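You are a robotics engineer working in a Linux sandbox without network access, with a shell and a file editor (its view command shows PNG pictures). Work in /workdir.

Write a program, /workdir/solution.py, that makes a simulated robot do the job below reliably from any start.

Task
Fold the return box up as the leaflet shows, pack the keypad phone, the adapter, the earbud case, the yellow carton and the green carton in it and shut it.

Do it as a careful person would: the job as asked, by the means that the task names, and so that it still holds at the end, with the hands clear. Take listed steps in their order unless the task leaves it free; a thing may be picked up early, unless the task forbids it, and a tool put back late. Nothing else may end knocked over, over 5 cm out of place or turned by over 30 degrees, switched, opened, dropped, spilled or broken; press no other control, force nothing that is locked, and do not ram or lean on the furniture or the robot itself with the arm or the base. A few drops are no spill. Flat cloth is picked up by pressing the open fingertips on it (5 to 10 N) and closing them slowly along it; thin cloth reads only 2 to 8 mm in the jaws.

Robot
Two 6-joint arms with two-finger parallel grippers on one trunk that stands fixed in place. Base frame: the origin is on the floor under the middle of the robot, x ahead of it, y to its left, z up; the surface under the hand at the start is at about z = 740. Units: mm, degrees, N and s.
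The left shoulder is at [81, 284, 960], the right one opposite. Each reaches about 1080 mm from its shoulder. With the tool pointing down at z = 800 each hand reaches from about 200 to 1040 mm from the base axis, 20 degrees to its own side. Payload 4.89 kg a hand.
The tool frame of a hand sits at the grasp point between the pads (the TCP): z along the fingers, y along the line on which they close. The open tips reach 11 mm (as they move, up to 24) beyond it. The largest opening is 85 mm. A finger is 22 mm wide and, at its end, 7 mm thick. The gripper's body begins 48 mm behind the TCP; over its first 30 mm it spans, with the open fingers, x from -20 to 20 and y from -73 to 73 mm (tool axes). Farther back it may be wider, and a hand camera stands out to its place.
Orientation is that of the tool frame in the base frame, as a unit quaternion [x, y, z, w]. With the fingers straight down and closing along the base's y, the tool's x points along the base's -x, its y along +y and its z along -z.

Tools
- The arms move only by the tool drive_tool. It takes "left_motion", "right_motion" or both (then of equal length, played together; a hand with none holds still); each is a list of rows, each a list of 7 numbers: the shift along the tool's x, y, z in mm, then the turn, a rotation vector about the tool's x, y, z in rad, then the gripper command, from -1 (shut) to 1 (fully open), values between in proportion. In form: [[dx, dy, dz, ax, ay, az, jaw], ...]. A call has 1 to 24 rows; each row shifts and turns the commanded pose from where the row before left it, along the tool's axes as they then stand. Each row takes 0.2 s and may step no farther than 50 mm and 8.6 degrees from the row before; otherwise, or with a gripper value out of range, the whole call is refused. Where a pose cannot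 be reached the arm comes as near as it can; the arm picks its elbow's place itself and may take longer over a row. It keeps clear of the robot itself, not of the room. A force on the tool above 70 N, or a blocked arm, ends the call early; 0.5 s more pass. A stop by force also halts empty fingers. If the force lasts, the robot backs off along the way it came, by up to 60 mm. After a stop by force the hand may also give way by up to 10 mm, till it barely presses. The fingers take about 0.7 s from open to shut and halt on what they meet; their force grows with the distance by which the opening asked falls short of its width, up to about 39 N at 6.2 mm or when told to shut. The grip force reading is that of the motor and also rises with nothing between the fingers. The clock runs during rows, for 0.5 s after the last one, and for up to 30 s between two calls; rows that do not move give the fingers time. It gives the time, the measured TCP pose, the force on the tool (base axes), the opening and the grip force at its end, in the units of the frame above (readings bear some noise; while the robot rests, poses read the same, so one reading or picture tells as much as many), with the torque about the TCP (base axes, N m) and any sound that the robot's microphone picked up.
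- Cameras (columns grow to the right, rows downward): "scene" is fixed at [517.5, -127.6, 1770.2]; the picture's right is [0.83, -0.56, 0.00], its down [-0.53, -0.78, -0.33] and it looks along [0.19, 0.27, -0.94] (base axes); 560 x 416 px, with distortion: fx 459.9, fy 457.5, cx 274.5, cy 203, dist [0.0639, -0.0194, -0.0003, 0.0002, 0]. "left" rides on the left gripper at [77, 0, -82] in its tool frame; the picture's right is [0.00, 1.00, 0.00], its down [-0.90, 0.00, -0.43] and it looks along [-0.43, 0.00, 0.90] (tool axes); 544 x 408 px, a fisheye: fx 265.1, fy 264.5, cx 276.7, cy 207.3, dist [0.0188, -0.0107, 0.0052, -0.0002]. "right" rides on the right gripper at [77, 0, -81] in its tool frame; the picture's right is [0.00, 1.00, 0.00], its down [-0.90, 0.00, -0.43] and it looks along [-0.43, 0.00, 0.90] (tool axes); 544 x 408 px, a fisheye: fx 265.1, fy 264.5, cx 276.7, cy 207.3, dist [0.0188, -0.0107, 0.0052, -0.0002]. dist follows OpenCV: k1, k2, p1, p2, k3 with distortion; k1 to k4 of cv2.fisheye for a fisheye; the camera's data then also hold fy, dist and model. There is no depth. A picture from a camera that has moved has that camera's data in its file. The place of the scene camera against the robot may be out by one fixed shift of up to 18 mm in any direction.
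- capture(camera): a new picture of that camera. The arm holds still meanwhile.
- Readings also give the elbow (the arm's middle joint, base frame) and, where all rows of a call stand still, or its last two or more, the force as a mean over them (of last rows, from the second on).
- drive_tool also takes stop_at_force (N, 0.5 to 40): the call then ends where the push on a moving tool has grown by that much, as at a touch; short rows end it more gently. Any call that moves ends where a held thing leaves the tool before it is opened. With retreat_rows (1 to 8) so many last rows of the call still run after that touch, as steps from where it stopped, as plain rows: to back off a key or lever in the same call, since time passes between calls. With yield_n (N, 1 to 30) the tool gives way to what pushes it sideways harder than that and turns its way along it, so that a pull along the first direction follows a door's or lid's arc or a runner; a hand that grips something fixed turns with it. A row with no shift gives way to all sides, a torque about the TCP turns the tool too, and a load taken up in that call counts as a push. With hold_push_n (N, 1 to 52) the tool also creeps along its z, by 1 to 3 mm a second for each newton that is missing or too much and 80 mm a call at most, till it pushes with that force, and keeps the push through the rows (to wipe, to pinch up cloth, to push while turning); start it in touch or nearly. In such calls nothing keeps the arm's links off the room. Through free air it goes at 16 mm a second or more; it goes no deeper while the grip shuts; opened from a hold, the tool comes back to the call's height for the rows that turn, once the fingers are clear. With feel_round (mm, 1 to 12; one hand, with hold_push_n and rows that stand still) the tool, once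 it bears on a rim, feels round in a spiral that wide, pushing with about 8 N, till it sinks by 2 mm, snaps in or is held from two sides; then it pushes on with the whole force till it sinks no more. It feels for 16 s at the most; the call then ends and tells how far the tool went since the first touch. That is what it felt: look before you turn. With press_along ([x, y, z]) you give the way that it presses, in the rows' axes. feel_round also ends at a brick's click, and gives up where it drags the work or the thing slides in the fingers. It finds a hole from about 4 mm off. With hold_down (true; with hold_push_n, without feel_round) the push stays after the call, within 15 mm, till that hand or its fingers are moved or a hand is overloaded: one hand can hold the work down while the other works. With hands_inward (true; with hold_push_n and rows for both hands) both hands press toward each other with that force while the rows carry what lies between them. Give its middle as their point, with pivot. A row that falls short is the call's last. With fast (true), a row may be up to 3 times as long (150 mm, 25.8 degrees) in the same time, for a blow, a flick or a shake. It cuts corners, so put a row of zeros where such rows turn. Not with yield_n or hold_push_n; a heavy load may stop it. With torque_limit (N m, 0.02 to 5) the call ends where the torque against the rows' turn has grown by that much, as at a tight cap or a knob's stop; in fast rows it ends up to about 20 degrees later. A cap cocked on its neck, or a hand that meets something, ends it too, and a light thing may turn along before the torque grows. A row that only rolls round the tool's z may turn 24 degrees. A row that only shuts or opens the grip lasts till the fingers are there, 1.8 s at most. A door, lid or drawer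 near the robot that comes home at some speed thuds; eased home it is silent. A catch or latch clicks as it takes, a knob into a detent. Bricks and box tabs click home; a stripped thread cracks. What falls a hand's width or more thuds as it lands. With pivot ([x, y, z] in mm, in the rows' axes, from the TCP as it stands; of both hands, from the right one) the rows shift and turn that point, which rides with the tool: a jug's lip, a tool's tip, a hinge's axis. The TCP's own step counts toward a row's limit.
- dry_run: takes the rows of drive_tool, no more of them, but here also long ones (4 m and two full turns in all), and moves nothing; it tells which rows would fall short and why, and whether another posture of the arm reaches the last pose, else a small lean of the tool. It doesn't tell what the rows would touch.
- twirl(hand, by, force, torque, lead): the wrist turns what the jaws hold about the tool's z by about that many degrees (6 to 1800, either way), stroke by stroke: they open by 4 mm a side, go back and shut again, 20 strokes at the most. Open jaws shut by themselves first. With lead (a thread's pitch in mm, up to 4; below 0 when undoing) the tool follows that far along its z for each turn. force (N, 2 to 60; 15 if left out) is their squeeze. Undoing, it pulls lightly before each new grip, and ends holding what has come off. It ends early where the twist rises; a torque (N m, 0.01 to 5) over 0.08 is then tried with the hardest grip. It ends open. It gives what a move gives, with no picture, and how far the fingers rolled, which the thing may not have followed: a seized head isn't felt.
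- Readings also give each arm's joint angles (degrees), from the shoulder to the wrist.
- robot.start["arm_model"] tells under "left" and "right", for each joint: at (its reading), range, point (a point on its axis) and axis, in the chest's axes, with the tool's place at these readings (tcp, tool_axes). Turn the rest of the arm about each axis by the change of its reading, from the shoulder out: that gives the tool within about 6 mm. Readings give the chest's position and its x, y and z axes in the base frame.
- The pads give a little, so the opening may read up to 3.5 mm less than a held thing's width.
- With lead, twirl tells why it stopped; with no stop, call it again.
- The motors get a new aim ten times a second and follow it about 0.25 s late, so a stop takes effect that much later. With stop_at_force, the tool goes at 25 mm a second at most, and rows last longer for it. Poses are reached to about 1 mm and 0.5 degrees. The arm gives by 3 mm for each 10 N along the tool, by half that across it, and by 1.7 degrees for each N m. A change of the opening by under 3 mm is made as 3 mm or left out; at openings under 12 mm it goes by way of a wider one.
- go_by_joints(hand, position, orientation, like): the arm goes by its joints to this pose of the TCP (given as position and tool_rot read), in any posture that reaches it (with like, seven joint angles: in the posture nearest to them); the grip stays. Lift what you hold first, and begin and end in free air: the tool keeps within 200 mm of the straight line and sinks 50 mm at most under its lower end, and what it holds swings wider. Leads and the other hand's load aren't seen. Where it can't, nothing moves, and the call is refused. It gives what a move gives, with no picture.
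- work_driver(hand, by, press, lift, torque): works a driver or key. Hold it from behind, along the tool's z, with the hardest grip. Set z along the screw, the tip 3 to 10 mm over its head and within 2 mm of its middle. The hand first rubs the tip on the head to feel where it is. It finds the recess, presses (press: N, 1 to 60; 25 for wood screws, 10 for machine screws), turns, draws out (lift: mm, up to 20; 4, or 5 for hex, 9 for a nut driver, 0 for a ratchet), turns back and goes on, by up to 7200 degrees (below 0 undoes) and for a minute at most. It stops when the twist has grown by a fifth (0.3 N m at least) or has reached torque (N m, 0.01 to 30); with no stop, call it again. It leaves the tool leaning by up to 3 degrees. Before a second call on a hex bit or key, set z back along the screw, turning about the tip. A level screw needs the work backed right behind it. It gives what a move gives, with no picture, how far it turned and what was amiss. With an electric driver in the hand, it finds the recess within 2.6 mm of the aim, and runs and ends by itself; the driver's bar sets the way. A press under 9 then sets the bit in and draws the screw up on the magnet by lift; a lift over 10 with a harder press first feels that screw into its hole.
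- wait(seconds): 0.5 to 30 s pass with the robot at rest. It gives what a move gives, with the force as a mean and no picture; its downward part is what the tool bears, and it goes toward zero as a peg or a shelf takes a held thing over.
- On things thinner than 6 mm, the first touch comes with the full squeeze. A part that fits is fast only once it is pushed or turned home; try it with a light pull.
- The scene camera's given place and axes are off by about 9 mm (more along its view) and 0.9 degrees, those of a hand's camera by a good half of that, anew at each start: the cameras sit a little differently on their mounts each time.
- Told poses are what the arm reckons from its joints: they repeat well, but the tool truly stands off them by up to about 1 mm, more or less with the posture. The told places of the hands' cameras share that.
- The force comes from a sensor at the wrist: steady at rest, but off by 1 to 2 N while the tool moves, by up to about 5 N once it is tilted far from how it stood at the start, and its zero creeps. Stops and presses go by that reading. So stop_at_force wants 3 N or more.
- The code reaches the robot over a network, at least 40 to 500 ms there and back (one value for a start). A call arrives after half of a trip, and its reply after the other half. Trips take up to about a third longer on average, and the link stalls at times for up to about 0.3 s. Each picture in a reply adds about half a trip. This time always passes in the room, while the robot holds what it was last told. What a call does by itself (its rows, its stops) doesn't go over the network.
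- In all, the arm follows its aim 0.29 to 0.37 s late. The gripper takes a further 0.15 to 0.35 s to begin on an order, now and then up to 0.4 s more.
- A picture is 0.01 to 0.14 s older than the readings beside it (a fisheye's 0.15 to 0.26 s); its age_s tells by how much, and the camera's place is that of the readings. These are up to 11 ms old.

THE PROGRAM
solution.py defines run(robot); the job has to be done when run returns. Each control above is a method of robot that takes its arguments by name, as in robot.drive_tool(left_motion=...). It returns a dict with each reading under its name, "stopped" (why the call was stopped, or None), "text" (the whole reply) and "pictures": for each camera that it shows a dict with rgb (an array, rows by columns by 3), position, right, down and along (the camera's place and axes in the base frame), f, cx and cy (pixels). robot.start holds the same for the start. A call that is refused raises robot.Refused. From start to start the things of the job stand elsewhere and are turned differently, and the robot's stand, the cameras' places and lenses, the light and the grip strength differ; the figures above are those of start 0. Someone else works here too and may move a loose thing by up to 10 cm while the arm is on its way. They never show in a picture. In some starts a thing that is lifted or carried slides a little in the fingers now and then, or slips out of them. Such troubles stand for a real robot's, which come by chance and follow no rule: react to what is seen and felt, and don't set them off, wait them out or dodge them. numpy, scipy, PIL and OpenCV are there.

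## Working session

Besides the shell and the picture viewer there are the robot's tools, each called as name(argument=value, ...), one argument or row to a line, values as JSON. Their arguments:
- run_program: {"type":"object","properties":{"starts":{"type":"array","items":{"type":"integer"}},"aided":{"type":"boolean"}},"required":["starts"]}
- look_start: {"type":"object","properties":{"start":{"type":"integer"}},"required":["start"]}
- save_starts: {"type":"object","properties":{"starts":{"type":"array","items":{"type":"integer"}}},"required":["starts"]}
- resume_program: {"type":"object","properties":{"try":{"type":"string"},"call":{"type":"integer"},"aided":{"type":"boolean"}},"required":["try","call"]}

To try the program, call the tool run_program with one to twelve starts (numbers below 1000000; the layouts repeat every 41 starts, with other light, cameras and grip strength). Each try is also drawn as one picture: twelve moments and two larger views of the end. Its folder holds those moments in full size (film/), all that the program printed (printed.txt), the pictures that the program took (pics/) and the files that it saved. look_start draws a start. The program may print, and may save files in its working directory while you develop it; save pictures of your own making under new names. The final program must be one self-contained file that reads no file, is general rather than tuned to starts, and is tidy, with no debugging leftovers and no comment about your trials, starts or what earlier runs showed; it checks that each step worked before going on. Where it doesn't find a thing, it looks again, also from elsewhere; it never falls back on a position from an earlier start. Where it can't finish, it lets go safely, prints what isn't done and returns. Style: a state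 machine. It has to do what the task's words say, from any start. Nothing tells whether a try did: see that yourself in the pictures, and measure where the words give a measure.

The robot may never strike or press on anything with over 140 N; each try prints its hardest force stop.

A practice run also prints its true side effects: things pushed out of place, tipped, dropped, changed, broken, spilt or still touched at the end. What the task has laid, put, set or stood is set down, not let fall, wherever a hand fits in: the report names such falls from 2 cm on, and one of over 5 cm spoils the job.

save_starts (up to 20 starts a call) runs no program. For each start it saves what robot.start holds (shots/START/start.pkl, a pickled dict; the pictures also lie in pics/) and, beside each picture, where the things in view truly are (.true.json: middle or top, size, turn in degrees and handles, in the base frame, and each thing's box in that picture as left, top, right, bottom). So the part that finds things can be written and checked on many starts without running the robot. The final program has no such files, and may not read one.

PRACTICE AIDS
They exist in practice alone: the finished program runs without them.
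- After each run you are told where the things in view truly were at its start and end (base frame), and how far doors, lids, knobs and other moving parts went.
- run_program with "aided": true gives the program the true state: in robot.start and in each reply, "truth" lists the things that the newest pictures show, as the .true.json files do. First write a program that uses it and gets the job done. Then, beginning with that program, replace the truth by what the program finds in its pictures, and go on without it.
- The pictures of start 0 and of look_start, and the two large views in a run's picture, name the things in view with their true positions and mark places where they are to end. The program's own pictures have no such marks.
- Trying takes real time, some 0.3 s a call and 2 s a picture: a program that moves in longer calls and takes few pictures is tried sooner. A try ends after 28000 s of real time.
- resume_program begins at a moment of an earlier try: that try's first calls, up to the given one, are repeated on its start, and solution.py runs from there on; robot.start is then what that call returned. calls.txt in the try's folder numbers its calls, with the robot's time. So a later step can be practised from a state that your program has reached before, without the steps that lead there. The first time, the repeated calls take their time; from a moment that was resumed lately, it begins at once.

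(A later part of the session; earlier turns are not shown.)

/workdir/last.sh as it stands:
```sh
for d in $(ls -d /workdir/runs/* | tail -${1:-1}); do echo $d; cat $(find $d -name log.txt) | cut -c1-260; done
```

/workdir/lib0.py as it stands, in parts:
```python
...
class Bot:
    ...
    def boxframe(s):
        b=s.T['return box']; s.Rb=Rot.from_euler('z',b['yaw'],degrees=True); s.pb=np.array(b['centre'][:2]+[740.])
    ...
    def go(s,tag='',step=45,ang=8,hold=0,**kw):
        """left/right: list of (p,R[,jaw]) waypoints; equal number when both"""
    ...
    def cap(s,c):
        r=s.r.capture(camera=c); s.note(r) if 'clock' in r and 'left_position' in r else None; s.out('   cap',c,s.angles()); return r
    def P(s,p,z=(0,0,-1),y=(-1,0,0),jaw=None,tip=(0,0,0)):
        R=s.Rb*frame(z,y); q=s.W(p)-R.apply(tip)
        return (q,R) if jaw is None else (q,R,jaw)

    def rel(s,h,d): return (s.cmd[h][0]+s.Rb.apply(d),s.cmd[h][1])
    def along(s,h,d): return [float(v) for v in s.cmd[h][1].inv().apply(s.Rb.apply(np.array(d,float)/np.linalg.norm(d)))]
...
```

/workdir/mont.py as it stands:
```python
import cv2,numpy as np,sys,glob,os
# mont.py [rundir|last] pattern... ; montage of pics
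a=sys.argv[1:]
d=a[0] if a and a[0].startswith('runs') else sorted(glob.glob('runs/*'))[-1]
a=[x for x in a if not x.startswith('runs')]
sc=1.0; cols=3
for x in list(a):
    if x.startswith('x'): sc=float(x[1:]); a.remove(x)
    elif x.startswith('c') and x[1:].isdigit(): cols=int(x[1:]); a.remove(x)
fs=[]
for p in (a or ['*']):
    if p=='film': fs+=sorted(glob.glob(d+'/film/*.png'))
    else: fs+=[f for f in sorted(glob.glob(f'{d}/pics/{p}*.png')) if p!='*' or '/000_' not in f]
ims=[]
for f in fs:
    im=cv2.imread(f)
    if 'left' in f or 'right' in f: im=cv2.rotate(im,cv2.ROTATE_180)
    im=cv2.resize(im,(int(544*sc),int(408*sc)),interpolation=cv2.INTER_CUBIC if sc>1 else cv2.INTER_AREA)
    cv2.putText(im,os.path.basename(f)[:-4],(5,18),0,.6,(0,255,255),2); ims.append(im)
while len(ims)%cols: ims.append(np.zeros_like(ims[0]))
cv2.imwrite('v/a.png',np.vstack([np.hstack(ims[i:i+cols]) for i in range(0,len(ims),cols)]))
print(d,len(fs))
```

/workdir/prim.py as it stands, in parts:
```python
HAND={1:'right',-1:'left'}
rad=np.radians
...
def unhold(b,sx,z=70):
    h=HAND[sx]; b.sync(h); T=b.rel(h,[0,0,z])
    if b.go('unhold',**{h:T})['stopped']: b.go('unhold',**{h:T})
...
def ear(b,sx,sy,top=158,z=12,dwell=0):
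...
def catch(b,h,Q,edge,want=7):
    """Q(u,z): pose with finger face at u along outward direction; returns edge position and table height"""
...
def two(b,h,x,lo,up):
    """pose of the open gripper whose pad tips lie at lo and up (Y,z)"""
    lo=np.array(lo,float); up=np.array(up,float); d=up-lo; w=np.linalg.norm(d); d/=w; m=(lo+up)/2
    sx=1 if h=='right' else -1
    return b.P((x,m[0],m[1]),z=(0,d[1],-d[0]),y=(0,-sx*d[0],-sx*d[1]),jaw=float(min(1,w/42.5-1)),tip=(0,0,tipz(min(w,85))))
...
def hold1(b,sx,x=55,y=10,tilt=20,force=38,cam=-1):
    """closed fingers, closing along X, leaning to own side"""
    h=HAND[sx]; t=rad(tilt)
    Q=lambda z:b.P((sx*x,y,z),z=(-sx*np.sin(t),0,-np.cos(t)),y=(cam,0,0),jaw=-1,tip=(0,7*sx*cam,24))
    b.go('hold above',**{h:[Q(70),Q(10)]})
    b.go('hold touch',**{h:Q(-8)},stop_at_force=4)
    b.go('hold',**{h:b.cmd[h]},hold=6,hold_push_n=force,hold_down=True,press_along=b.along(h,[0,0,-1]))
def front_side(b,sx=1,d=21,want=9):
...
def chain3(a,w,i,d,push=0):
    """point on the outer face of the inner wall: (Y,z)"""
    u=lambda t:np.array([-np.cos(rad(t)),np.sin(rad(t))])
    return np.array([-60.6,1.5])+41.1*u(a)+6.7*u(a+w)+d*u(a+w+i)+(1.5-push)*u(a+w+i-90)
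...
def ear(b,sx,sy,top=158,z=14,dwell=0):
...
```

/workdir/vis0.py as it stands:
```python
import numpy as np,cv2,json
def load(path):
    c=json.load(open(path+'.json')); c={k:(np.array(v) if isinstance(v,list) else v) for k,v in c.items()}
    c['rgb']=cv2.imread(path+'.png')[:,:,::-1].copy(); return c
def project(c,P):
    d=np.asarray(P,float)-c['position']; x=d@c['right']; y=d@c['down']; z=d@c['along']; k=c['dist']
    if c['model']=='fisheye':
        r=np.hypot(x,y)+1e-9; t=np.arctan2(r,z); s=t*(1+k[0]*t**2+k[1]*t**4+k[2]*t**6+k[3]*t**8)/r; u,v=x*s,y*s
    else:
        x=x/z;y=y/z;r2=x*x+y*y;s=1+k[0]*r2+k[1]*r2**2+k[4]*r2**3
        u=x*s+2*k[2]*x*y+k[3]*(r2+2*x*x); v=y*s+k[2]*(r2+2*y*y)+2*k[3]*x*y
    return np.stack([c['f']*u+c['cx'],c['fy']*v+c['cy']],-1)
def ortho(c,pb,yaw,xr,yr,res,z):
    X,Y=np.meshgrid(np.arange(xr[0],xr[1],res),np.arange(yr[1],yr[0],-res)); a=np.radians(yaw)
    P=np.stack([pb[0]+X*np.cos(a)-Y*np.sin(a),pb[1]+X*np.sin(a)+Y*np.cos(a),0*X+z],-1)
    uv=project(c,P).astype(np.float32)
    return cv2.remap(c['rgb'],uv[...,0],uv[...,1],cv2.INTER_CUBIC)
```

View /workdir/v/a.png

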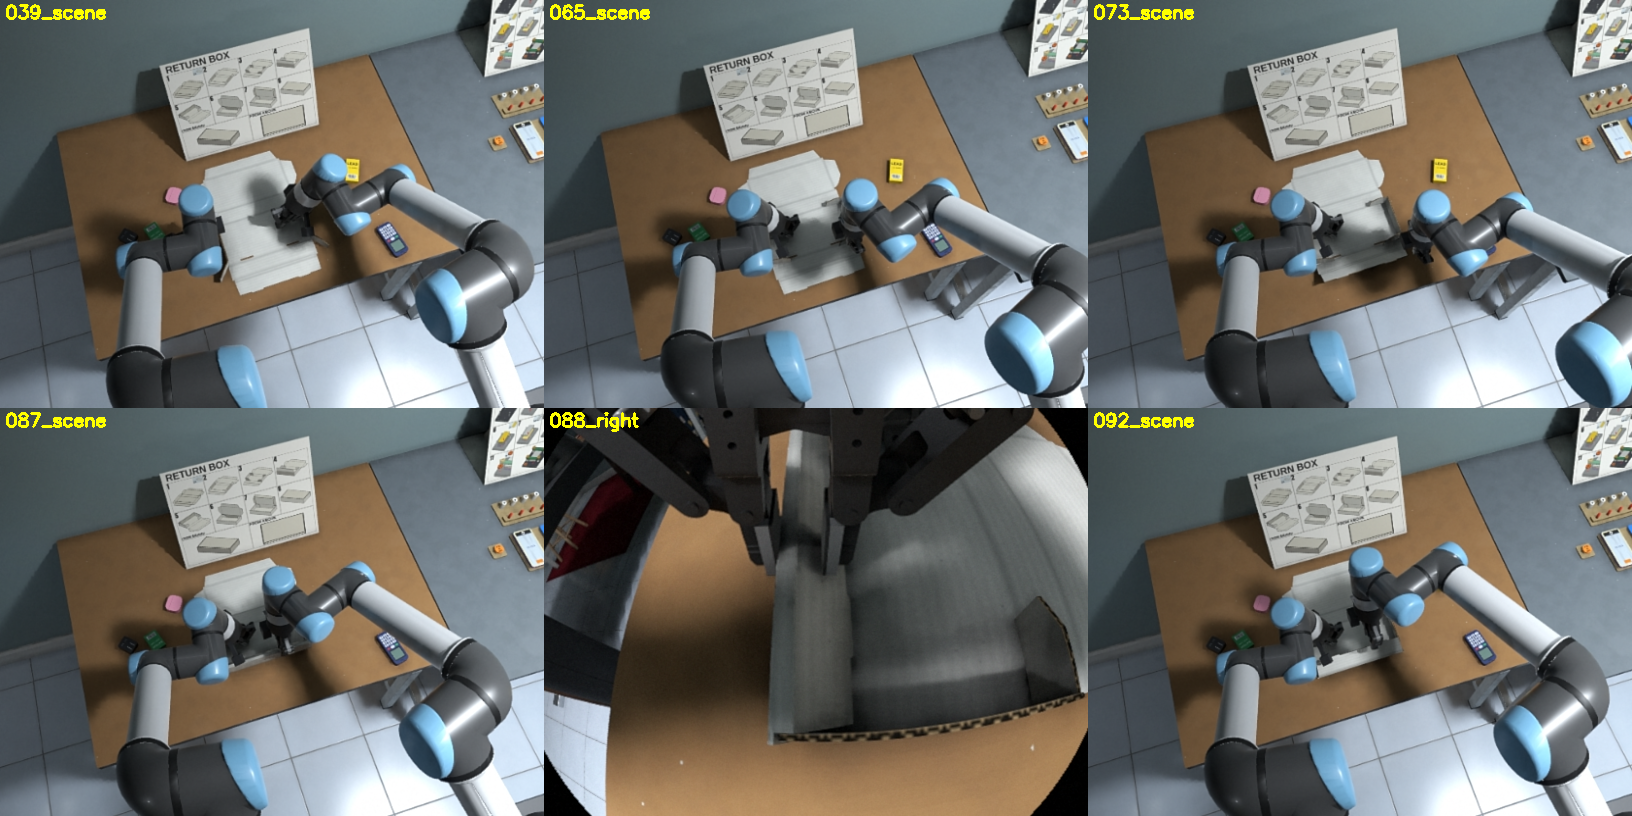

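```bash
cd /workdir && cat >> prim.py <<'EOF'
def roll(b,x=40,sx=1,d=27):
    h=HAND[sx]; T=lambda lo,up:two(b,h,x*sx,lo,up)
    e=np.array([1,1])/2**.5
    def face(a,w,i,op,push=0):
        up=chain3(a,w,i,d+np.interp(a+w+i,[125,145],[3,0]),push)-e*np.interp(a+w+i,[125,145],[7,0])
        return T(up-op*e,up)
    b.go('pre',**{h:[T((-165,70),(-155,80)),face(20,0,0,14)]})
    b.go('push',**{h:[face(*a) for a in ((40,0,0,14),(55,3,2,18),(70,6,4,24),(85,8,7,30,1),(90,20,10,36,2),(90,35,12,38,2),(89,50,12,40,2))]})
    def fold(a,w,i,push,zl=20):
        return T((-62.1-(zl-1.5)*np.tan(rad(90-max(a,87)))-.5,zl),chain3(a,w,i,d,push))
    for a in ((85,65,12,3),(83,84,12,3),(83,90,18,3),(85,90,30,3),(86,90,42,3),(87,90,52,3)):
        b.go(f'fold{a}',**{h:fold(*a)})
    for w in (24,19,14,9):
        b.go(f'close{w}',**{h:T((-62.6,22),(-62.6+w,22))},hold=2)
    b.go('pinch',**{h:b.cmd[h]+(-1,)})
    b.cap('scene'); b.cap(h)
    b.go('open',**{h:b.cmd[h]+(-.3,)})
    b.go('up',**{h:b.rel(h,[0,0,80])})
EOF
cat > e1.py <<'EOF'
def run(robot):
    b=Bot(robot); b.cap('scene'); b.boxframe(); P=b.P
    ear(b,-1,-1,z=6,dwell=3); ear(b,-1,1,z=6,dwell=10)
    hold1(b,-1,x=55); unhold(b,1)
    ear(b,1,1,z=6,dwell=10); ear(b,1,-1,z=6,dwell=3); b.cap('scene'); b.boxframe()
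    front_side(b); b.cap('scene'); b.boxframe()
    roll(b,x=40); b.cap('scene')
EOF
cat lib0.py prim.py e1.py > solution.py
```

```text
(no output)
```

resume_program(
  try="runs/019_start21",
  call=27,
  aided=true,
)

```text
start 21: the program ran to its end; ended at 153 s after 45 calls; force stops 0; side effects: return box is still touched; picture: runs/021_start21/film.png
truly, at the start (base frame, mm): return box middle [745.0, 44.0, 741.0], turned -89.0 degrees; keypad phone middle [623.0, -291.0, 748.0], turned 102.0 degrees; return box inside top [747.0, 44.0, 743.0], turned -89.0 degrees; adapter middle [846.0, 409.0, 749.0], turned 136.0 degrees; earbud case middle [931.0, 258.0, 749.0], turned -31.0 degrees; yellow carton middle [855.0, -261.0, 749.0], turned -113.0 degrees; green carton middle [836.0, 336.0, 748.0], turned 110.0 degrees; return box right front ear middle [666.0, -99.0, 741.0], turned to 0.0 degrees (shut 90.0, open 0.0); return box right side middle [748.0, -98.0, 741.0], turned to 0.0 degrees (shut 90.0, open 0.0); return box right back ear middle [829.0, -96.0, 741.0], turned to 0.0 degrees (shut 90.0, open 0.0); return box inner wall middle [617.0, 42.0, 741.0], turned to -0.0 degrees (shut 90.0, open 0.0); return box wall top middle [640.0, 42.0, 741.0], turned to -0.0 degrees (shut 90.0, open 0.0); return box front wall middle [664.0, 43.0, 741.0], turned to -0.0 degrees (shut 90.0, open 0.0)
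truly, at the end (base frame, mm): return box middle [751.0, 45.0, 741.0], turned -89.0 degrees; keypad phone middle [623.0, -291.0, 748.0], turned 102.0 degrees; return box inside top [753.0, 45.0, 743.0], turned -89.0 degrees; adapter middle [846.0, 409.0, 749.0], turned 136.0 degrees; earbud case middle [931.0, 258.0, 749.0], turned -31.0 degrees; yellow carton middle [855.0, -261.0, 749.0], turned -113.0 degrees; green carton middle [836.0, 336.0, 748.0], turned 110.0 degrees; return box left back ear middle [807.0, 144.0, 761.0], turned to 88.6 degrees (shut 90.0, open 0.0); return box left side middle [749.0, 166.0, 762.0], turned to 90.8 degrees (shut 90.0, open 0.0); return box left front ear middle [691.0, 139.0, 762.0], turned to 87.6 degrees (shut 90.0, open 0.0); return box inner wall middle [683.0, 43.0, 793.0], turned to 32.1 degrees (shut 90.0, open 0.0); return box back wall middle [832.0, 46.0, 741.0], turned to 0.2 degrees (shut 90.0, open 0.0); return box wall top middle [666.0, 43.0, 777.0], turned to 57.5 degrees (shut 90.0, open 0.0); return box front wall middle [677.0, 43.0, 758.0], turned to 51.3 degrees (shut 90.0, open 0.0); return box right side middle [753.0, -77.0, 762.0], turned to 90.7 degrees (shut 90.0, open 0.0); return box lid middle [908.0, 47.0, 742.0], turned to -0.1 degrees (shut 90.0, open 0.0)
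truly, parts that move: return box right front ear turns from 90 (shut) to 0 (open) degrees: 0 at the start, -39.6 to 155.6 on the way, 87.5 at the end; return box right side turns from 90 (shut) to 0 (open) degrees: 0 at the start, 0 to 91.4 on the way, 90.7 at the end; return box right back ear turns from 90 (shut) to 0 (open) degrees: 0 at the start, 0 to 0 on the way, 0 at the end; return box inner wall turns from 90 (shut) to 0 (open) degrees: -0 at the start, -0 to 59.6 on the way, 32.1 at the end; return box wall top turns from 90 (shut) to 0 (open) degrees: -0 at the start, -0 to 98.7 on the way, 57.5 at the end; return box front wall turns from 90 (shut) to 0 (open) degrees: -0 at the start, -0 to 91.7 on the way, 51.3 at the end; return box left side turns from 90 (shut) to 0 (open) degrees: 92 at the start, 84.6 to 92 on the way, 90.8 at the end; return box left front ear turns from 90 (shut) to 0 (open) degrees: -40.4 at the start, -40.4 to 157.6 on the way, 87.6 at the end
```

```bash
cd /workdir && ./last.sh 1 | grep -v 'above\|touch'
```

```text
/workdir/runs/021_start21
   cap scene LBE=-40 LFE=-40 LS=92 RFE=-40 RS=91 b0,0,-89
[68.5] ear l:[-96.2 -32.0 29.5] F[0.8 -0.5 -0.3] w0 LFE=158 LS=89 b0,0,-89 
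[70.8] rel l:[-93.8 -79.6 79.1] F[-0.2 -0.6 -0.5] w0 LFE=84 LS=86 b0,0,-89 
[79.8] ear l:[-96.3 32.0 30.3] F[0.1 0.5 0.4] w0 LBE=156 LS=87 b0,0,-89 
[82.1] rel l:[-94.9 79.4 79.0] F[-0.3 -0.2 -0.4] w0 LBE=89 LS=86 b0,0,-89 
[89.7] hold l:[-56.7 10.5 25.1] F[-2.5 -9.2 37.5] w0  b0,1,-89 
   resync right [-2.3 1.2 -19.5]
[91.0] unhold r:[52.2 7.8 75.2] F[-1.3 -0.8 -0.8] w0  b0,1,-89 
[101.7] ear r:[96.0 32.5 29.7] F[-0.8 0.8 -0.1] w0 RS=86 b0,1,-89 
[104.0] rel r:[95.2 80.1 79.0] F[0.2 -0.2 -0.3] w0 RS=85 b0,1,-89 
[110.7] ear r:[95.9 -31.5 30.3] F[-1.1 -0.5 -0.1] w0 RFE=156 RS=87 b0,2,-89 
[113.0] rel r:[94.6 -79.2 79.3] F[-0.0 -0.1 0.0] w0 RFE=82 RS=85 b0,2,-89 
   cap scene  b0,2,-89
[118.5] in r:[128.0 -135.8 24.0] F[12.1 -2.0 2.3] w0  b0,0,-89 
edge 116.95025841950039 0.20000000000004547 112.76666666666668
[122.5] arc r:[126.9 -80.8 93.2] F[10.2 -4.5 3.2] w0 FW=67 IW=5 LFE=86 RFE=86 RS=84 WT=6 b-1,0,-89 
[123.8] arc r:[127.3 -66.0 94.8] F[10.0 -3.7 4.8] w0 FW=78 LFE=88 RFE=88 b-1,0,-89 
[125.7] rel r:[140.3 -126.1 83.5] F[-0.3 -0.3 0.3] w0 FW=37 IW=1 LFE=84 RFE=82 WT=1 b-1,0,-89 
   cap scene  b-1,0,-89
[128.6] pre r:[39.5 -160.8 33.6] F[-2.0 -1.1 2.2] w14  b0,1,-89 
[131.0] push r:[39.7 -62.6 64.1] F[-2.8 -5.8 7.0] w41 FW=92 IW=13 LFE=107 LS=85 RFE=103 RS=83 WT=42 b0,1,-89 
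[132.7] fold(85, 65, 12, 3) r:[39.6 -62.3 54.2] F[-2.1 -2.3 8.1] w46 RFE=102 WT=53 b0,1,-89 
[134.0] fold(83, 84, 12, 3) r:[39.5 -59.2 53.1] F[-2.6 0.3 8.4] w40 FW=90 IW=11 LFE=96 LS=86 RFE=98 RS=86 WT=73 b0,1,-89 
[135.8] fold(83, 90, 18, 3) r:[39.6 -56.8 51.5] F[-0.4 0.3 6.6] w36 IW=10 LFE=94 LS=89 RFE=94 RS=89 WT=88 b0,1,-89 
[137.8] fold(85, 90, 30, 3) r:[39.6 -54.1 51.4] F[-0.8 -0.4 8.0] w32 IW=11 LFE=93 LS=90 RFE=92 RS=90 WT=98 b0,1,-89 
[139.1] fold(86, 90, 42, 3) r:[39.7 -51.3 50.9] F[-2.4 2.1 9.2] w29 IW=20 LFE=92 RFE=91 b0,1,-89 
[140.9] fold(87, 90, 52, 3) r:[39.8 -49.9 49.8] F[-1.1 1.5 10.3] w26 IW=32 LFE=91 LS=91 RFE=90 RS=91 b0,1,-89 
[142.4] close24 r:[39.8 -48.7 49.7] F[0.5 -1.1 6.7] w25 IW=34 LFE=90 WT=99 b0,1,-89 
[143.9] close19 r:[39.8 -50.0 50.0] F[0.4 3.1 6.5] w22 IW=41 b0,1,-89 
[146.2] close14 r:[39.9 -53.3 49.4] F[0.7 1.3 7.4] w17 FW=89 IW=57 WT=98 b0,1,-89 
[147.8] close9 r:[40.0 -54.3 49.5] F[0.2 4.8 6.6] w16 FW=88 IW=59 b0,1,-89 
[148.9] pinch r:[40.0 -54.3 49.5] F[0.2 4.9 6.6] w16 IW=60 b0,1,-89 
   cap scene  b0,1,-89
   cap right  b0,1,-89
[151.6] open r:[40.2 -53.4 51.0] F[-0.2 0.3 3.8] w30 FW=87 IW=43 LFE=89 RFE=89 WT=91 b0,1,-89 
[152.9] up r:[40.0 -57.2 126.2] F[0.0 0.2 0.2] w30 FW=51 IW=32 LFE=88 RFE=88 WT=58 b0,1,-89 
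   cap scene  b0,1,-89
```

```bash
cd /workdir && tail -12 runs/021_start21/calls.txt | head -5; sed -i "s/w{r\[h+'_gripper_width'\]:.0f}\"/w{r[h+'_gripper_width']:.0f}\"+(f\" g{r[h+'_grip_force']:.0f}\" if r[h+'_grip_force']>3 else '')/" lib0.py && cat > e1.py <<'EOF'
def run(robot):
    b=Bot(robot); b.cap('scene'); b.boxframe(); P=b.P
    h='right'; T=lambda lo,up:two(b,h,40,lo,up)
    b.go('low',**{h:[T((-62.6,20),(-34,20)),T((-62.6,12),(-34,12)),T((-62.6,5),(-34,5))]},step=4)
    for w in (22,17,13,9):
        b.go(f'close{w}',**{h:T((-62.6,5),(-62.6+w,5))},hold=2)
    b.go('pinch',**{h:b.cmd[h]+(-1,)},hold=4)
    b.cap('scene'); b.cap(h)
    b.go('open',**{h:b.cmd[h]+(-.3,)})
    b.go('up',**{h:b.rel(h,[0,0,80])})
EOF
cat lib0.py prim.py e1.py > solution.py
```

```text
61 139.1 s drive_tool
62 140.9 s drive_tool
63 142.4 s drive_tool
64 143.9 s drive_tool
65 146.2 s drive_tool
```

resume_program(
  try="runs/021_start21",
  call=62,
  aided=true,
)

```text
start 21: the program ran to its end; ended at 158 s after 11 calls; force stops 0; side effects: return box is still touched; picture: runs/022_start21/film.png
truly, at the start (base frame, mm): return box middle [745.0, 44.0, 741.0], turned -89.0 degrees; keypad phone middle [623.0, -291.0, 748.0], turned 102.0 degrees; return box inside top [747.0, 44.0, 743.0], turned -89.0 degrees; adapter middle [846.0, 409.0, 749.0], turned 136.0 degrees; earbud case middle [931.0, 258.0, 749.0], turned -31.0 degrees; yellow carton middle [855.0, -261.0, 749.0], turned -113.0 degrees; green carton middle [836.0, 336.0, 748.0], turned 110.0 degrees; return box right front ear middle [666.0, -99.0, 741.0], turned to 0.0 degrees (shut 90.0, open 0.0); return box right side middle [748.0, -98.0, 741.0], turned to 0.0 degrees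 (shut 90.0, open 0.0); return box right back ear middle [829.0, -96.0, 741.0], turned to 0.0 degrees (shut 90.0, open 0.0); return box inner wall middle [617.0, 42.0, 741.0], turned to -0.0 degrees (shut 90.0, open 0.0); return box wall top middle [640.0, 42.0, 741.0], turned to -0.0 degrees (shut 90.0, open 0.0); return box front wall middle [664.0, 43.0, 741.0], turned to -0.0 degrees (shut 90.0, open 0.0)
truly, at the end (base frame, mm): return box middle [751.0, 44.0, 741.0], turned -89.0 degrees; keypad phone middle [623.0, -291.0, 748.0], turned 102.0 degrees; return box inside top [752.0, 45.0, 743.0], turned -89.0 degrees; adapter middle [846.0, 409.0, 749.0], turned 136.0 degrees; earbud case middle [931.0, 258.0, 749.0], turned -31.0 degrees; yellow carton middle [855.0, -261.0, 749.0], turned -113.0 degrees; green carton middle [836.0, 336.0, 748.0], turned 110.0 degrees; return box left back ear middle [807.0, 143.0, 761.0], turned to 88.6 degrees (shut 90.0, open 0.0); return box left side middle [749.0, 166.0, 762.0], turned to 90.8 degrees (shut 90.0, open 0.0); return box wall top middle [693.0, 44.0, 783.0], turned to 77.4 degrees (shut 90.0, open 0.0); return box left front ear middle [692.0, 139.0, 762.0], turned to 89.5 degrees (shut 90.0, open 0.0); return box inner wall middle [697.0, 44.0, 764.0], turned to 101.4 degrees (shut 90.0, open 0.0); return box front wall middle [690.0, 43.0, 762.0], turned to 89.4 degrees (shut 90.0, open 0.0); return box back wall middle [832.0, 46.0, 741.0], turned to 0.2 degrees (shut 90.0, open 0.0); return box right side middle [753.0, -77.0, 762.0], turned to 90.7 degrees (shut 90.0, open 0.0); return box right back ear middle [810.0, -52.0, 761.0], turned to 89.7 degrees (shut 90.0, open 0.0)
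truly, parts that move: return box right front ear turns from 90 (shut) to 0 (open) degrees: 0 at the start, -39.6 to 155.6 on the way, 89.5 at the end; return box right side turns from 90 (shut) to 0 (open) degrees: 0 at the start, 0 to 91.4 on the way, 90.7 at the end; return box right back ear turns from 90 (shut) to 0 (open) degrees: 0 at the start, 0 to 89.7 on the way, 89.7 at the end; return box inner wall turns from 90 (shut) to 0 (open) degrees: -0 at the start, -0 to 108.7 on the way, 101.4 at the end; return box wall top turns from 90 (shut) to 0 (open) degrees: -0 at the start, -0 to 98.7 on the way, 77.4 at the end; return box front wall turns from 90 (shut) to 0 (open) degrees: -0 at the start, -0 to 91.7 on the way, 89.4 at the end; return box left side turns from 90 (shut) to 0 (open) degrees: 92 at the start, 84.6 to 92 on the way, 90.8 at the end; return box left front ear turns from 90 (shut) to 0 (open) degrees: -40.4 at the start, -40.4 to 157.6 on the way, 89.5 at the end
```

```bash
cd /workdir && ./last.sh 1 | grep -v 'above\|touch'
```

```text
/workdir/runs/022_start21
   cap scene FW=90 IW=32 LBE=89 LFE=91 LS=91 RFE=90 RS=91 WT=98 b0,0,-89
[143.4] low r:[39.8 -47.9 28.8] F[0.7 1.2 9.1] w30 IW=55 LFE=90 WT=99 b0,0,-89 
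[144.9] close22 r:[39.6 -50.1 27.0] F[-2.2 7.3 4.0] w25 g7 FW=88 IW=59 WT=98 b0,0,-89 
[147.1] close17 r:[39.7 -51.7 26.8] F[-2.9 10.8 3.0] w22 g16 IW=73 WT=89 b0,0,-89 
[148.7] close13 r:[39.6 -54.1 27.2] F[-1.6 9.2 3.6] w18 g17 IW=90 WT=78 b0,0,-89 
[150.9] close9 r:[39.5 -56.5 27.3] F[-3.1 8.6 3.5] w13 g12 FW=89 IW=104 WT=71 b0,0,-89 
[153.2] pinch r:[39.6 -57.8 27.2] F[-1.8 3.9 5.3] w9 g24 FW=90 IW=109 WT=72 b0,0,-89 
   cap scene  b0,0,-89
   cap right  b0,0,-89
   resync right [0.5 0.1 -2.2]
[156.3] open r:[39.9 -57.6 27.0] F[-0.0 -0.4 0.2] w30 IW=102 WT=76 b1,-0,-89 
   resync right [-2.1 -0.2 -3.5]
[157.6] up r:[40.1 -59.7 103.5] F[0.3 0.1 0.2] w30 FW=89 IW=101 WT=77 b1,-0,-89 
```

```bash
cd /workdir && tail -2 runs/022_start21/calls.txt; cat > e1.py <<'EOF'
def run(robot):
    b=Bot(robot); b.cap('scene'); b.boxframe(); P=b.P
    h='right'
    Q=lambda z:P((55,-52,z),y=(0,-1,0),jaw=-1,tip=(0,0,24))
    b.go('above',right=[Q(70),Q(52)])
    b.go('touch',right=Q(35),stop_at_force=4)
    for z in (44,42,40,38,36):
        r=b.go(f'press{z}',right=Q(z))
    print(r['text'][:1500])
    b.go('up',right=Q(70))
    b.cap('right')
EOF
cat lib0.py prim.py e1.py > solution.py
```

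```text
72 156.3 s drive_tool
73 157.6 s drive_tool
```

resume_program(
  try="runs/022_start21",
  call=73,
  aided=true,
)

```text
start 21: the program ran to its end; ended at 168 s after 10 calls; force stops 0; side effects: return box is still touched; picture: runs/023_start21/film.png
truly, at the start (base frame, mm): return box middle [745.0, 44.0, 741.0], turned -89.0 degrees; keypad phone middle [623.0, -291.0, 748.0], turned 102.0 degrees; return box inside top [747.0, 44.0, 743.0], turned -89.0 degrees; adapter middle [846.0, 409.0, 749.0], turned 136.0 degrees; earbud case middle [931.0, 258.0, 749.0], turned -31.0 degrees; yellow carton middle [855.0, -261.0, 749.0], turned -113.0 degrees; green carton middle [836.0, 336.0, 748.0], turned 110.0 degrees; return box right front ear middle [666.0, -99.0, 741.0], turned to 0.0 degrees (shut 90.0, open 0.0); return box right side middle [748.0, -98.0, 741.0], turned to 0.0 degrees (shut 90.0, open 0.0); return box right back ear middle [829.0, -96.0, 741.0], turned to 0.0 degrees (shut 90.0, open 0.0); return box inner wall middle [617.0, 42.0, 741.0], turned to -0.0 degrees (shut 90.0, open 0.0); return box wall top middle [640.0, 42.0, 741.0], turned to -0.0 degrees (shut 90.0, open 0.0); return box front wall middle [664.0, 43.0, 741.0], turned to -0.0 degrees (shut 90.0, open 0.0)
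truly, at the end (base frame, mm): return box middle [751.0, 44.0, 741.0], turned -89.0 degrees; keypad phone middle [623.0, -291.0, 748.0], turned 102.0 degrees; return box inside top [753.0, 44.0, 743.0], turned -89.0 degrees; adapter middle [846.0, 409.0, 749.0], turned 136.0 degrees; earbud case middle [931.0, 258.0, 749.0], turned -31.0 degrees; yellow carton middle [855.0, -261.0, 749.0], turned -113.0 degrees; green carton middle [836.0, 336.0, 748.0], turned 110.0 degrees; return box left back ear middle [807.0, 143.0, 761.0], turned to 88.6 degrees (shut 90.0, open 0.0); return box left side middle [749.0, 166.0, 762.0], turned to 90.8 degrees (shut 90.0, open 0.0); return box wall top middle [693.0, 44.0, 783.0], turned to 81.7 degrees (shut 90.0, open 0.0); return box inner wall middle [697.0, 44.0, 763.0], turned to 97.2 degrees (shut 90.0, open 0.0); return box front wall middle [690.0, 43.0, 762.0], turned to 89.3 degrees (shut 90.0, open 0.0); return box back wall middle [832.0, 46.0, 741.0], turned to 0.2 degrees (shut 90.0, open 0.0); return box right side middle [753.0, -77.0, 762.0], turned to 90.7 degrees (shut 90.0, open 0.0); return box right back ear middle [810.0, -53.0, 761.0], turned to 89.7 degrees (shut 90.0, open 0.0); return box lid middle [908.0, 47.0, 742.0], turned to -0.1 degrees (shut 90.0, open 0.0)
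truly, parts that move: return box right front ear turns from 90 (shut) to 0 (open) degrees: 0 at the start, 0 to 89.9 on the way, 89.5 at the end; return box right side turns from 90 (shut) to 0 (open) degrees: 0 at the start, 0 to 90.7 on the way, 90.7 at the end; return box right back ear turns from 90 (shut) to 0 (open) degrees: 0 at the start, 0 to 89.8 on the way, 89.7 at the end; return box inner wall turns from 90 (shut) to 0 (open) degrees: -0 at the start, -0 to 108.7 on the way, 97.2 at the end; return box wall top turns from 90 (shut) to 0 (open) degrees: -0 at the start, -0 to 98.7 on the way, 81.7 at the end; return box front wall turns from 90 (shut) to 0 (open) degrees: -0 at the start, -0 to 90.2 on the way, 89.3 at the end; return box left back ear turns from 90 (shut) to 0 (open) degrees: 88.6 at the start, 88.6 to 88.6 on the way, 88.6 at the end; return box left side turns from 90 (shut) to 0 (open) degrees: 90.6 at the start, 90.6 to 90.8 on the way, 90.8 at the end
clock: 166.5
left_position: [760.6, 100.9, 765.1]
left_tool_rot: [-0.008, 0.984, -0.18, 0.007]
left_wrist_force: [-3.2, 1.5, 37.5]
left_still pressing with: 38
left_torque: [-0.2, 0.35, -0.13]
left_gripper_width: 0.0
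left_grip_force: 22.9
left_joint angles: [8.0, 49.5, 0.0, 80.5, 134.0, 69.6, 9.7]
left_elbow: [379.1, 368.0, 1236.0]
right_position: [700.3, -11.5, 807.6]
right_tool_rot: [0.713, -0.701, -0.002, -0.002]
right_wrist_force: [-1.6, -2.0, 13.7]
right_torque: [-0.02, 0.06, -0.02]
right_gripper_width: 0.0
right_grip_force: 21.7
right_joint angles: [22.2, 47.1, 0.0, 73.8, 120.9, 89.7, -68.8]
right_elbow: [345.1, -296.0, 1248.9]
right joints allow a turn about the tool's z of: [240.0, -100.0]
chest position: [-1.2, -0.1, 959.9]
chest axes: [[1.0, 0.0, 0.0014], [0.0, 1.0, 0.0001], [-0.0014, -0.0001, 1.0]]
```

```bash
cd /workdir && ./last.sh 1; python3 mont.py x1.5 c2
```

```text
/workdir/runs/023_start21
   cap scene FW=89 IW=101 LBE=89 LS=91 RBE=90 RFE=90 RS=91 WT=77 b0,0,-89
[159.3] above r:[54.8 -52.2 76.0] F[0.0 0.0 -0.1] w0 g22 WT=78 b0,0,-89 
[160.8] touch r:[55.4 -52.5 68.8] F[0.2 0.3 0.6] w0 g21 IW=98 WT=81 b0,0,-89 heard: click, click | stopped in row
[162.0] press44 r:[54.7 -52.2 68.8] F[0.7 -0.2 1.0] w0 g21  b0,0,-89 
[163.1] press42 r:[54.7 -52.2 68.4] F[-0.0 -1.0 4.0] w0 g22  b0,0,-89 
[164.2] press40 r:[54.9 -51.9 68.2] F[0.2 -1.6 7.3] w0 g22  b0,0,-89 
[165.4] press38 r:[54.8 -51.9 67.9] F[1.3 -1.1 11.9] w0 g22  b0,0,-89 
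[166.5] press36 r:[54.6 -51.7 67.6] F[2.0 -1.6 13.7] w0 g22 FW=90 IW=97 WT=82 b0,0,-89 
[167.6] up r:[55.1 -52.2 94.1] F[-0.3 0.1 0.3] w0 g22 FW=89 b0,0,-89 
   cap right  b0,0,-89
runs/023_start21 2
```

```bash
cd /workdir && cat > o41.py <<'EOF'
import numpy as np,cv2,sys
from vis0 import *
ims=[]
for s in range(int(sys.argv[1]),int(sys.argv[2])):
    c=load(f'shots/{s}/pics/000_scene')
    im=ortho(c,(0,0),-90,(-640,640),(380,1260),4,740)[:,:,::-1].copy()
    for x in (500,700,900,1100): cv2.line(im,(0,int((1260-x)/4)),(8,int((1260-x)/4)),(0,0,255),1); cv2.line(im,(156,int((1260-x)/4)),(164,int((1260-x)/4)),(0,0,255),1)
    cv2.putText(im,str(s),(10,18),0,.6,(0,255,255),2); ims.append(im)
while len(ims)%5: ims.append(0*ims[0])
cv2.imwrite('v/a.png',np.vstack([np.hstack(ims[i:i+5]) for i in range(0,len(ims),5)]))
EOF
python3 o41.py 0 25
```

```text
(no output)
```

View /workdir/v/a.png

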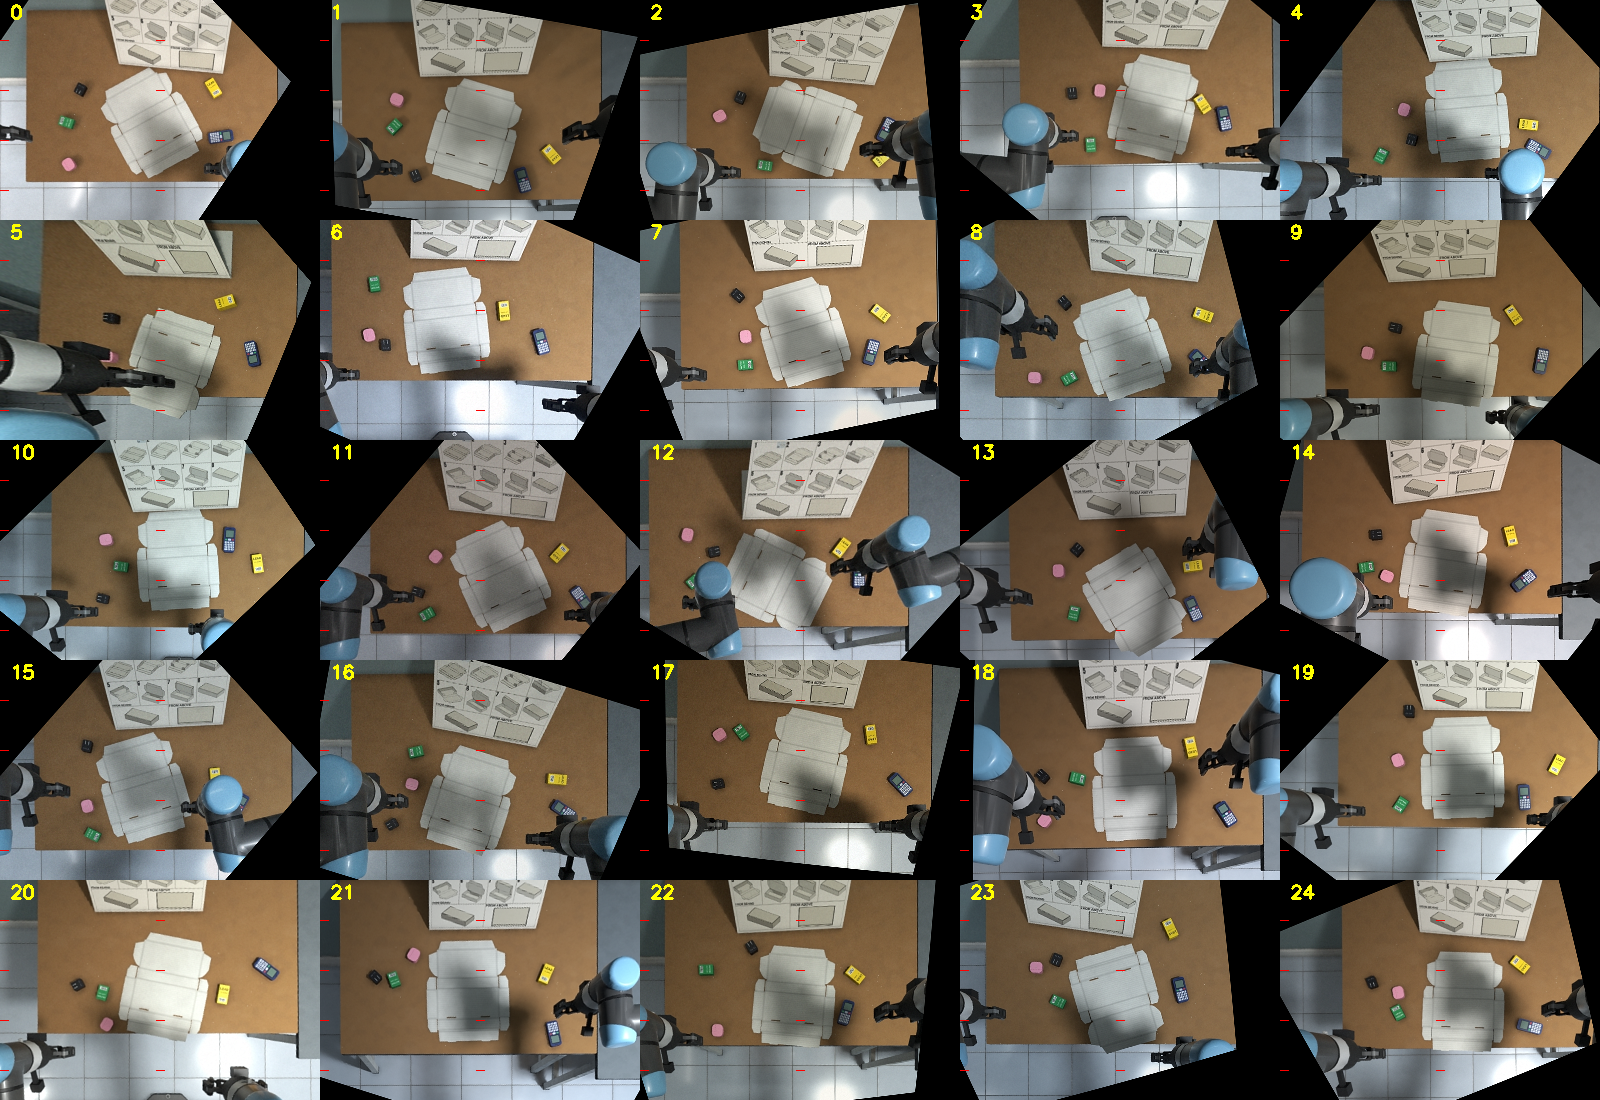

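```bash
cd /workdir && cat >> prim.py <<'EOF'
def press_at(b,h,x,y,tilt=20,force=38,lean=None):
    """closed fingers on the card at (x,y), wrist leaning along lean"""
    lean=np.array(lean if lean is not None else (1 if h=='right' else -1,0),float); lean/=np.linalg.norm(lean); t=rad(tilt)
    sx=1 if lean[0]>0 else -1
    z=(-lean[0]*np.sin(t),-lean[1]*np.sin(t),-np.cos(t))
    Q=lambda zz:b.P((x,y,zz),z=z,y=(-sx*lean[0],-sx*lean[1],0),jaw=-1,tip=(0,-7*sx,24))
    b.go('hold above',**{h:[Q(70),Q(10)]})
    b.go('hold touch',**{h:Q(-8)},stop_at_force=4)
    b.go('hold',**{h:b.cmd[h]},hold=6,hold_push_n=force,hold_down=True,press_along=b.along(h,[0,0,-1]))
def fold_flat(b,h,hinge,out,L,want,cam=1,top=160,force=15,dwell=3):
    hinge=np.array(hinge,float); o=np.array(out,float); r=L-6
    Q=lambda u,z:b.P((*(hinge+u*o),z),y=(cam*o[1],-cam*o[0],0),tip=(-11*cam,0,24),jaw=-1)
    e,z0,c=catch(b,h,Q,L,want); pre=L-c
    def arc(a):
        t=rad(a)
        if a<=90: return Q(L*np.cos(t)+1.5*np.sin(t)-pre*np.interp(a,[0,30,60],[1,.9,0]),z0+min(L*np.sin(t)-.5-a/8*L/40,L*.75))
        return Q(r*np.cos(t)+1.5*np.sin(t),z0+1.5+r*np.sin(t)-1.5*np.cos(t))
    b.go('arc',**{h:[arc(a) for a in (0,2,5,8,12,16,22,30)]})
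    b.go('arc',**{h:[arc(a) for a in (40,50,60)]})
    b.go('arc',**{h:[arc(a) for a in (75,90,105,120,135,150,top)]})
    b.go('press',**{h:[arc(180)]},hold=int(dwell*5))
    T=[arc(a) for a in (150,135,120,100)]+[Q(8,45)]
    b.go('rel',**{h:T})
def drag(b,h,d,x=40):
    sx=1 if h=='right' else -1
    Q=lambda z,j:b.P((x*sx,-57.3,z),y=(0,-sx,0),jaw=j,tip=(0,0,24))
    b.go('above',**{h:[Q(70,-.3),Q(12,-.3)]})
    b.go('grip',**{h:Q(12,-1)})
    b.go('drag',**{h:b.rel(h,d)},step=15)
    b.go('open',**{h:b.cmd[h]+(-.3,)})
    b.go('up',**{h:b.rel(h,[0,0,70])})
EOF
cat > e1.py <<'EOF'
def run(robot):
    b=Bot(robot); b.cap('scene'); b.boxframe(); P=b.P
    unhold(b,-1); b.go('away',left=P((-200,0,150)))
    drag(b,'right',[0,-115,0]); b.cap('scene'); b.boxframe()
    press_at(b,'left',-40,150,tilt=25)
    fold_flat(b,'right',(117.1,165),(1,0),32.9,11)
    b.cap('scene'); b.boxframe()
    press_at(b,'right',70,150,tilt=30); unhold(b,-1)
    fold_flat(b,'left',(-60,212.6),(0,1),33.4,18,cam=-1)
    b.cap('scene'); b.boxframe()
    fold_flat(b,'left',(-117.1,165),(-1,0),32.9,11)
    b.cap('scene'); b.cap('left')
EOF
cat lib0.py prim.py e1.py > solution.py; tail -1 runs/023_start21/calls.txt
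```

```text
83 167.9 s capture
```

resume_program(
  try="runs/023_start21",
  call=82,
  aided=true,
)

```text
start 21: the program ran to its end; ended at 262 s after 49 calls; force stops 0; side effects: return box lid is still touched; return box right dust is still touched; picture: runs/024_start21/film.png
truly, at the start (base frame, mm): return box middle [745.0, 44.0, 741.0], turned -89.0 degrees; keypad phone middle [623.0, -291.0, 748.0], turned 102.0 degrees; return box inside top [747.0, 44.0, 743.0], turned -89.0 degrees; adapter middle [846.0, 409.0, 749.0], turned 136.0 degrees; earbud case middle [931.0, 258.0, 749.0], turned -31.0 degrees; yellow carton middle [855.0, -261.0, 749.0], turned -113.0 degrees; green carton middle [836.0, 336.0, 748.0], turned 110.0 degrees; return box right front ear middle [666.0, -99.0, 741.0], turned to 0.0 degrees (shut 90.0, open 0.0); return box right side middle [748.0, -98.0, 741.0], turned to 0.0 degrees (shut 90.0, open 0.0); return box right back ear middle [829.0, -96.0, 741.0], turned to 0.0 degrees (shut 90.0, open 0.0); return box inner wall middle [617.0, 42.0, 741.0], turned to -0.0 degrees (shut 90.0, open 0.0); return box wall top middle [640.0, 42.0, 741.0], turned to -0.0 degrees (shut 90.0, open 0.0); return box front wall middle [664.0, 43.0, 741.0], turned to -0.0 degrees (shut 90.0, open 0.0)
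truly, at the end (base frame, mm): return box middle [630.0, 21.0, 742.0], turned -84.0 degrees; keypad phone middle [623.0, -291.0, 748.0], turned 102.0 degrees; return box inside top [632.0, 22.0, 743.0], turned -84.0 degrees; adapter middle [846.0, 409.0, 749.0], turned 136.0 degrees; earbud case middle [931.0, 258.0, 749.0], turned -31.0 degrees; yellow carton middle [855.0, -261.0, 749.0], turned -113.0 degrees; green carton middle [836.0, 336.0, 748.0], turned 110.0 degrees; return box right lid wing middle [800.0, -72.0, 755.0], turned to 117.3 degrees (shut 90.0, open 0.0); return box left lid wing middle [778.0, 152.0, 756.0], turned to 98.3 degrees (shut 90.0, open 0.0); return box lid middle [787.0, 37.0, 741.0], turned to 0.2 degrees (shut 90.0, open 0.0); return box back wall middle [711.0, 30.0, 742.0], turned to -0.2 degrees (shut 90.0, open 0.0); return box right back ear middle [697.0, -70.0, 762.0], turned to 89.6 degrees (shut 90.0, open 0.0); return box lid flap middle [858.0, 44.0, 742.0], turned to 1.0 degrees (shut 90.0, open 0.0); return box left back ear middle [678.0, 125.0, 762.0], turned to 88.5 degrees (shut 90.0, open 0.0); return box right side middle [642.0, -99.0, 762.0], turned to 90.7 degrees (shut 90.0, open 0.0); return box left side middle [618.0, 142.0, 762.0], turned to 90.7 degrees (shut 90.0, open 0.0)
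truly, parts that move: return box right front ear turns from 90 (shut) to 0 (open) degrees: 0 at the start, 0 to 89.5 on the way, 89.5 at the end; return box right side turns from 90 (shut) to 0 (open) degrees: 0 at the start, 0 to 90.7 on the way, 90.7 at the end; return box right back ear turns from 90 (shut) to 0 (open) degrees: 0 at the start, 0 to 89.7 on the way, 89.6 at the end; return box inner wall turns from 90 (shut) to 0 (open) degrees: -0 at the start, -0 to 101.4 on the way, 96.7 at the end; return box wall top turns from 90 (shut) to 0 (open) degrees: -0 at the start, -0 to 82.2 on the way, 82.2 at the end; return box front wall turns from 90 (shut) to 0 (open) degrees: -0 at the start, -0 to 89.5 on the way, 89.3 at the end; return box left back ear turns from 90 (shut) to 0 (open) degrees: 88.6 at the start, 88.5 to 88.6 on the way, 88.5 at the end; return box left side turns from 90 (shut) to 0 (open) degrees: 90.8 at the start, 90.7 to 90.8 on the way, 90.7 at the end
```

```bash
cd /workdir && ./last.sh 1 | grep -v 'touch'; python3 mont.py x0.9
```

```text
/workdir/runs/024_start21
   cap scene FW=89 IW=97 LBE=89 LS=91 RBE=90 RFE=90 RS=91 WT=82 b0,0,-89
   resync left [-3.2 -0.6 -18.4]
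[170.3] unhold l:[-56.2 7.4 76.7] F[0.0 1.0 -1.7] w0 g24  b-1,0,-89 
[172.0] away l:[-200.1 -0.3 149.6] F[-0.3 -0.4 -0.4] w0 g23  b-1,0,-89 
[174.4] above r:[40.5 -56.8 36.1] F[-0.2 0.5 -0.1] w30  b-1,0,-89 
[176.2] grip r:[40.3 -57.8 36.2] F[-0.3 0.2 -0.3] w10 g29 FW=90 IW=98 b-1,0,-89 
[178.7] drag r:[40.3 -172.4 36.3] F[0.7 0.5 -0.2] w10 g29  b-1,-115,-89 
[180.2] open r:[40.1 -172.5 36.3] F[0.1 0.6 -0.3] w29 FW=89 IW=97 b-1,-115,-89 
[181.5] up r:[40.1 -172.8 106.0] F[0.1 0.5 0.1] w29  b-1,-115,-89 
   cap scene  b-1,-115,-89
[184.0] hold above l:[-43.5 150.5 35.1] F[-0.1 1.2 -0.9] w0 g24  b0,0,-89 
[187.9] hold l:[-43.7 150.1 24.4] F[-1.8 -11.9 39.0] w0 g24  b0,0,-89 
[191.4] above r:[168.4 165.4 30.9] F[0.2 -0.3 -0.2] w0 g21  b0,0,-89 
[195.0] in r:[160.8 165.0 24.0] F[10.5 -3.0 3.0] w0 g19  b0,0,-89 
[197.5] arc r:[158.8 165.2 35.5] F[12.9 -0.7 -0.6] w0 g19 RLW=20 b0,0,-89 
[199.0] arc r:[151.0 165.1 48.3] F[11.3 -2.5 5.5] w0 g19 RLW=47 b0,0,-89 
[201.3] arc r:[104.6 165.0 36.7] F[2.5 -0.2 2.3] w0 g19 RLW=158 b0,0,-89 
[205.5] press r:[102.4 165.2 30.2] F[3.0 -1.1 6.2] w0 g19 RLW=172 b0,0,-89 
[207.4] rel r:[136.5 164.6 68.4] F[0.2 -0.1 0.4] w0 g20 RLW=98 b0,0,-89 
   cap scene  b0,0,-89
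[211.5] hold above r:[76.9 150.0 33.6] F[-0.3 -1.1 -0.4] w0 g21 LBE=88 b0,0,-89 
[215.2] hold r:[72.3 150.5 26.7] F[-10.4 -9.0 36.4] w0 g21 RLW=107 b0,0,-89 
   resync left [-1.0 -1.4 -18.0]
[216.6] unhold l:[-42.6 150.0 76.6] F[0.2 1.4 -1.4] w0 g23 RLW=108 b0,0,-89 
   resync left [0.7 -0.3 -1.9]
[219.6] above l:[-59.7 264.7 28.1] F[-0.2 -0.1 0.8] w0 g24 RLW=109 b0,0,-89 
[223.1] in l:[-61.2 251.6 24.2] F[-1.4 5.5 1.8] w0 g19 RLW=112 b7,-3,-87 
[224.2] in l:[-61.4 250.0 24.0] F[-2.2 6.1 1.7] w0 g19 RLW=113 b9,-3,-87 
[225.3] in l:[-61.5 247.6 24.2] F[-2.1 6.3 1.1] w0 g23 RLW=114 b12,-5,-86 
[226.5] in l:[-61.8 245.6 24.1] F[-1.8 7.2 1.4] w0 g22 RLW=115 b15,-6,-85 
[227.6] in l:[-61.9 244.3 24.0] F[-4.0 7.7 1.8] w0 g23  b17,-7,-85 
[230.1] arc l:[-60.2 238.9 36.7] F[-0.2 -0.6 0.1] w0 g24 RLW=116 b19,-8,-84 
[231.6] arc l:[-60.0 241.2 46.2] F[-0.2 -0.2 -0.1] w0 g23  b19,-7,-84 
[233.9] arc l:[-60.2 198.2 36.5] F[-0.2 -0.1 0.5] w0 g23  b19,-7,-84 
[238.1] press l:[-60.0 195.6 27.0] F[-0.3 0.3 1.9] w0 g19  b19,-7,-84 
[240.0] rel l:[-60.5 230.5 68.3] F[-0.6 -0.5 0.2] w0 g24  b19,-7,-84 
   cap scene  b19,-7,-84
[243.9] above l:[-168.3 164.3 29.3] F[-0.4 -0.3 0.8] w0 g23 RLW=117 b0,0,-84 
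[247.7] in l:[-159.3 164.5 23.9] F[-7.2 -1.2 3.8] w0 g19  b0,0,-84 
[248.8] in l:[-158.5 164.7 24.2] F[-11.0 -1.7 3.9] w0 g19  b1,1,-84 
[251.3] arc l:[-155.6 164.7 34.8] F[-9.8 1.0 -1.2] w0 g19 LLW=19 b2,1,-84 
[252.9] arc l:[-149.0 164.7 46.8] F[-9.9 -0.1 2.8] w0 g20 LLW=43 b2,1,-84 
[255.2] arc l:[-103.6 164.3 37.3] F[-1.4 -0.5 3.4] w0 g19 LLW=154 b2,1,-84 
[259.3] press l:[-100.8 164.1 29.9] F[-0.1 -0.9 6.8] w0 g19 LLW=172 b2,1,-84 
[261.2] rel l:[-136.6 164.3 68.4] F[-0.4 0.1 0.1] w0 g23 LLW=98 b2,1,-84 
   cap scene  b2,1,-84
   cap left  b2,1,-84
runs/024_start21 6
```

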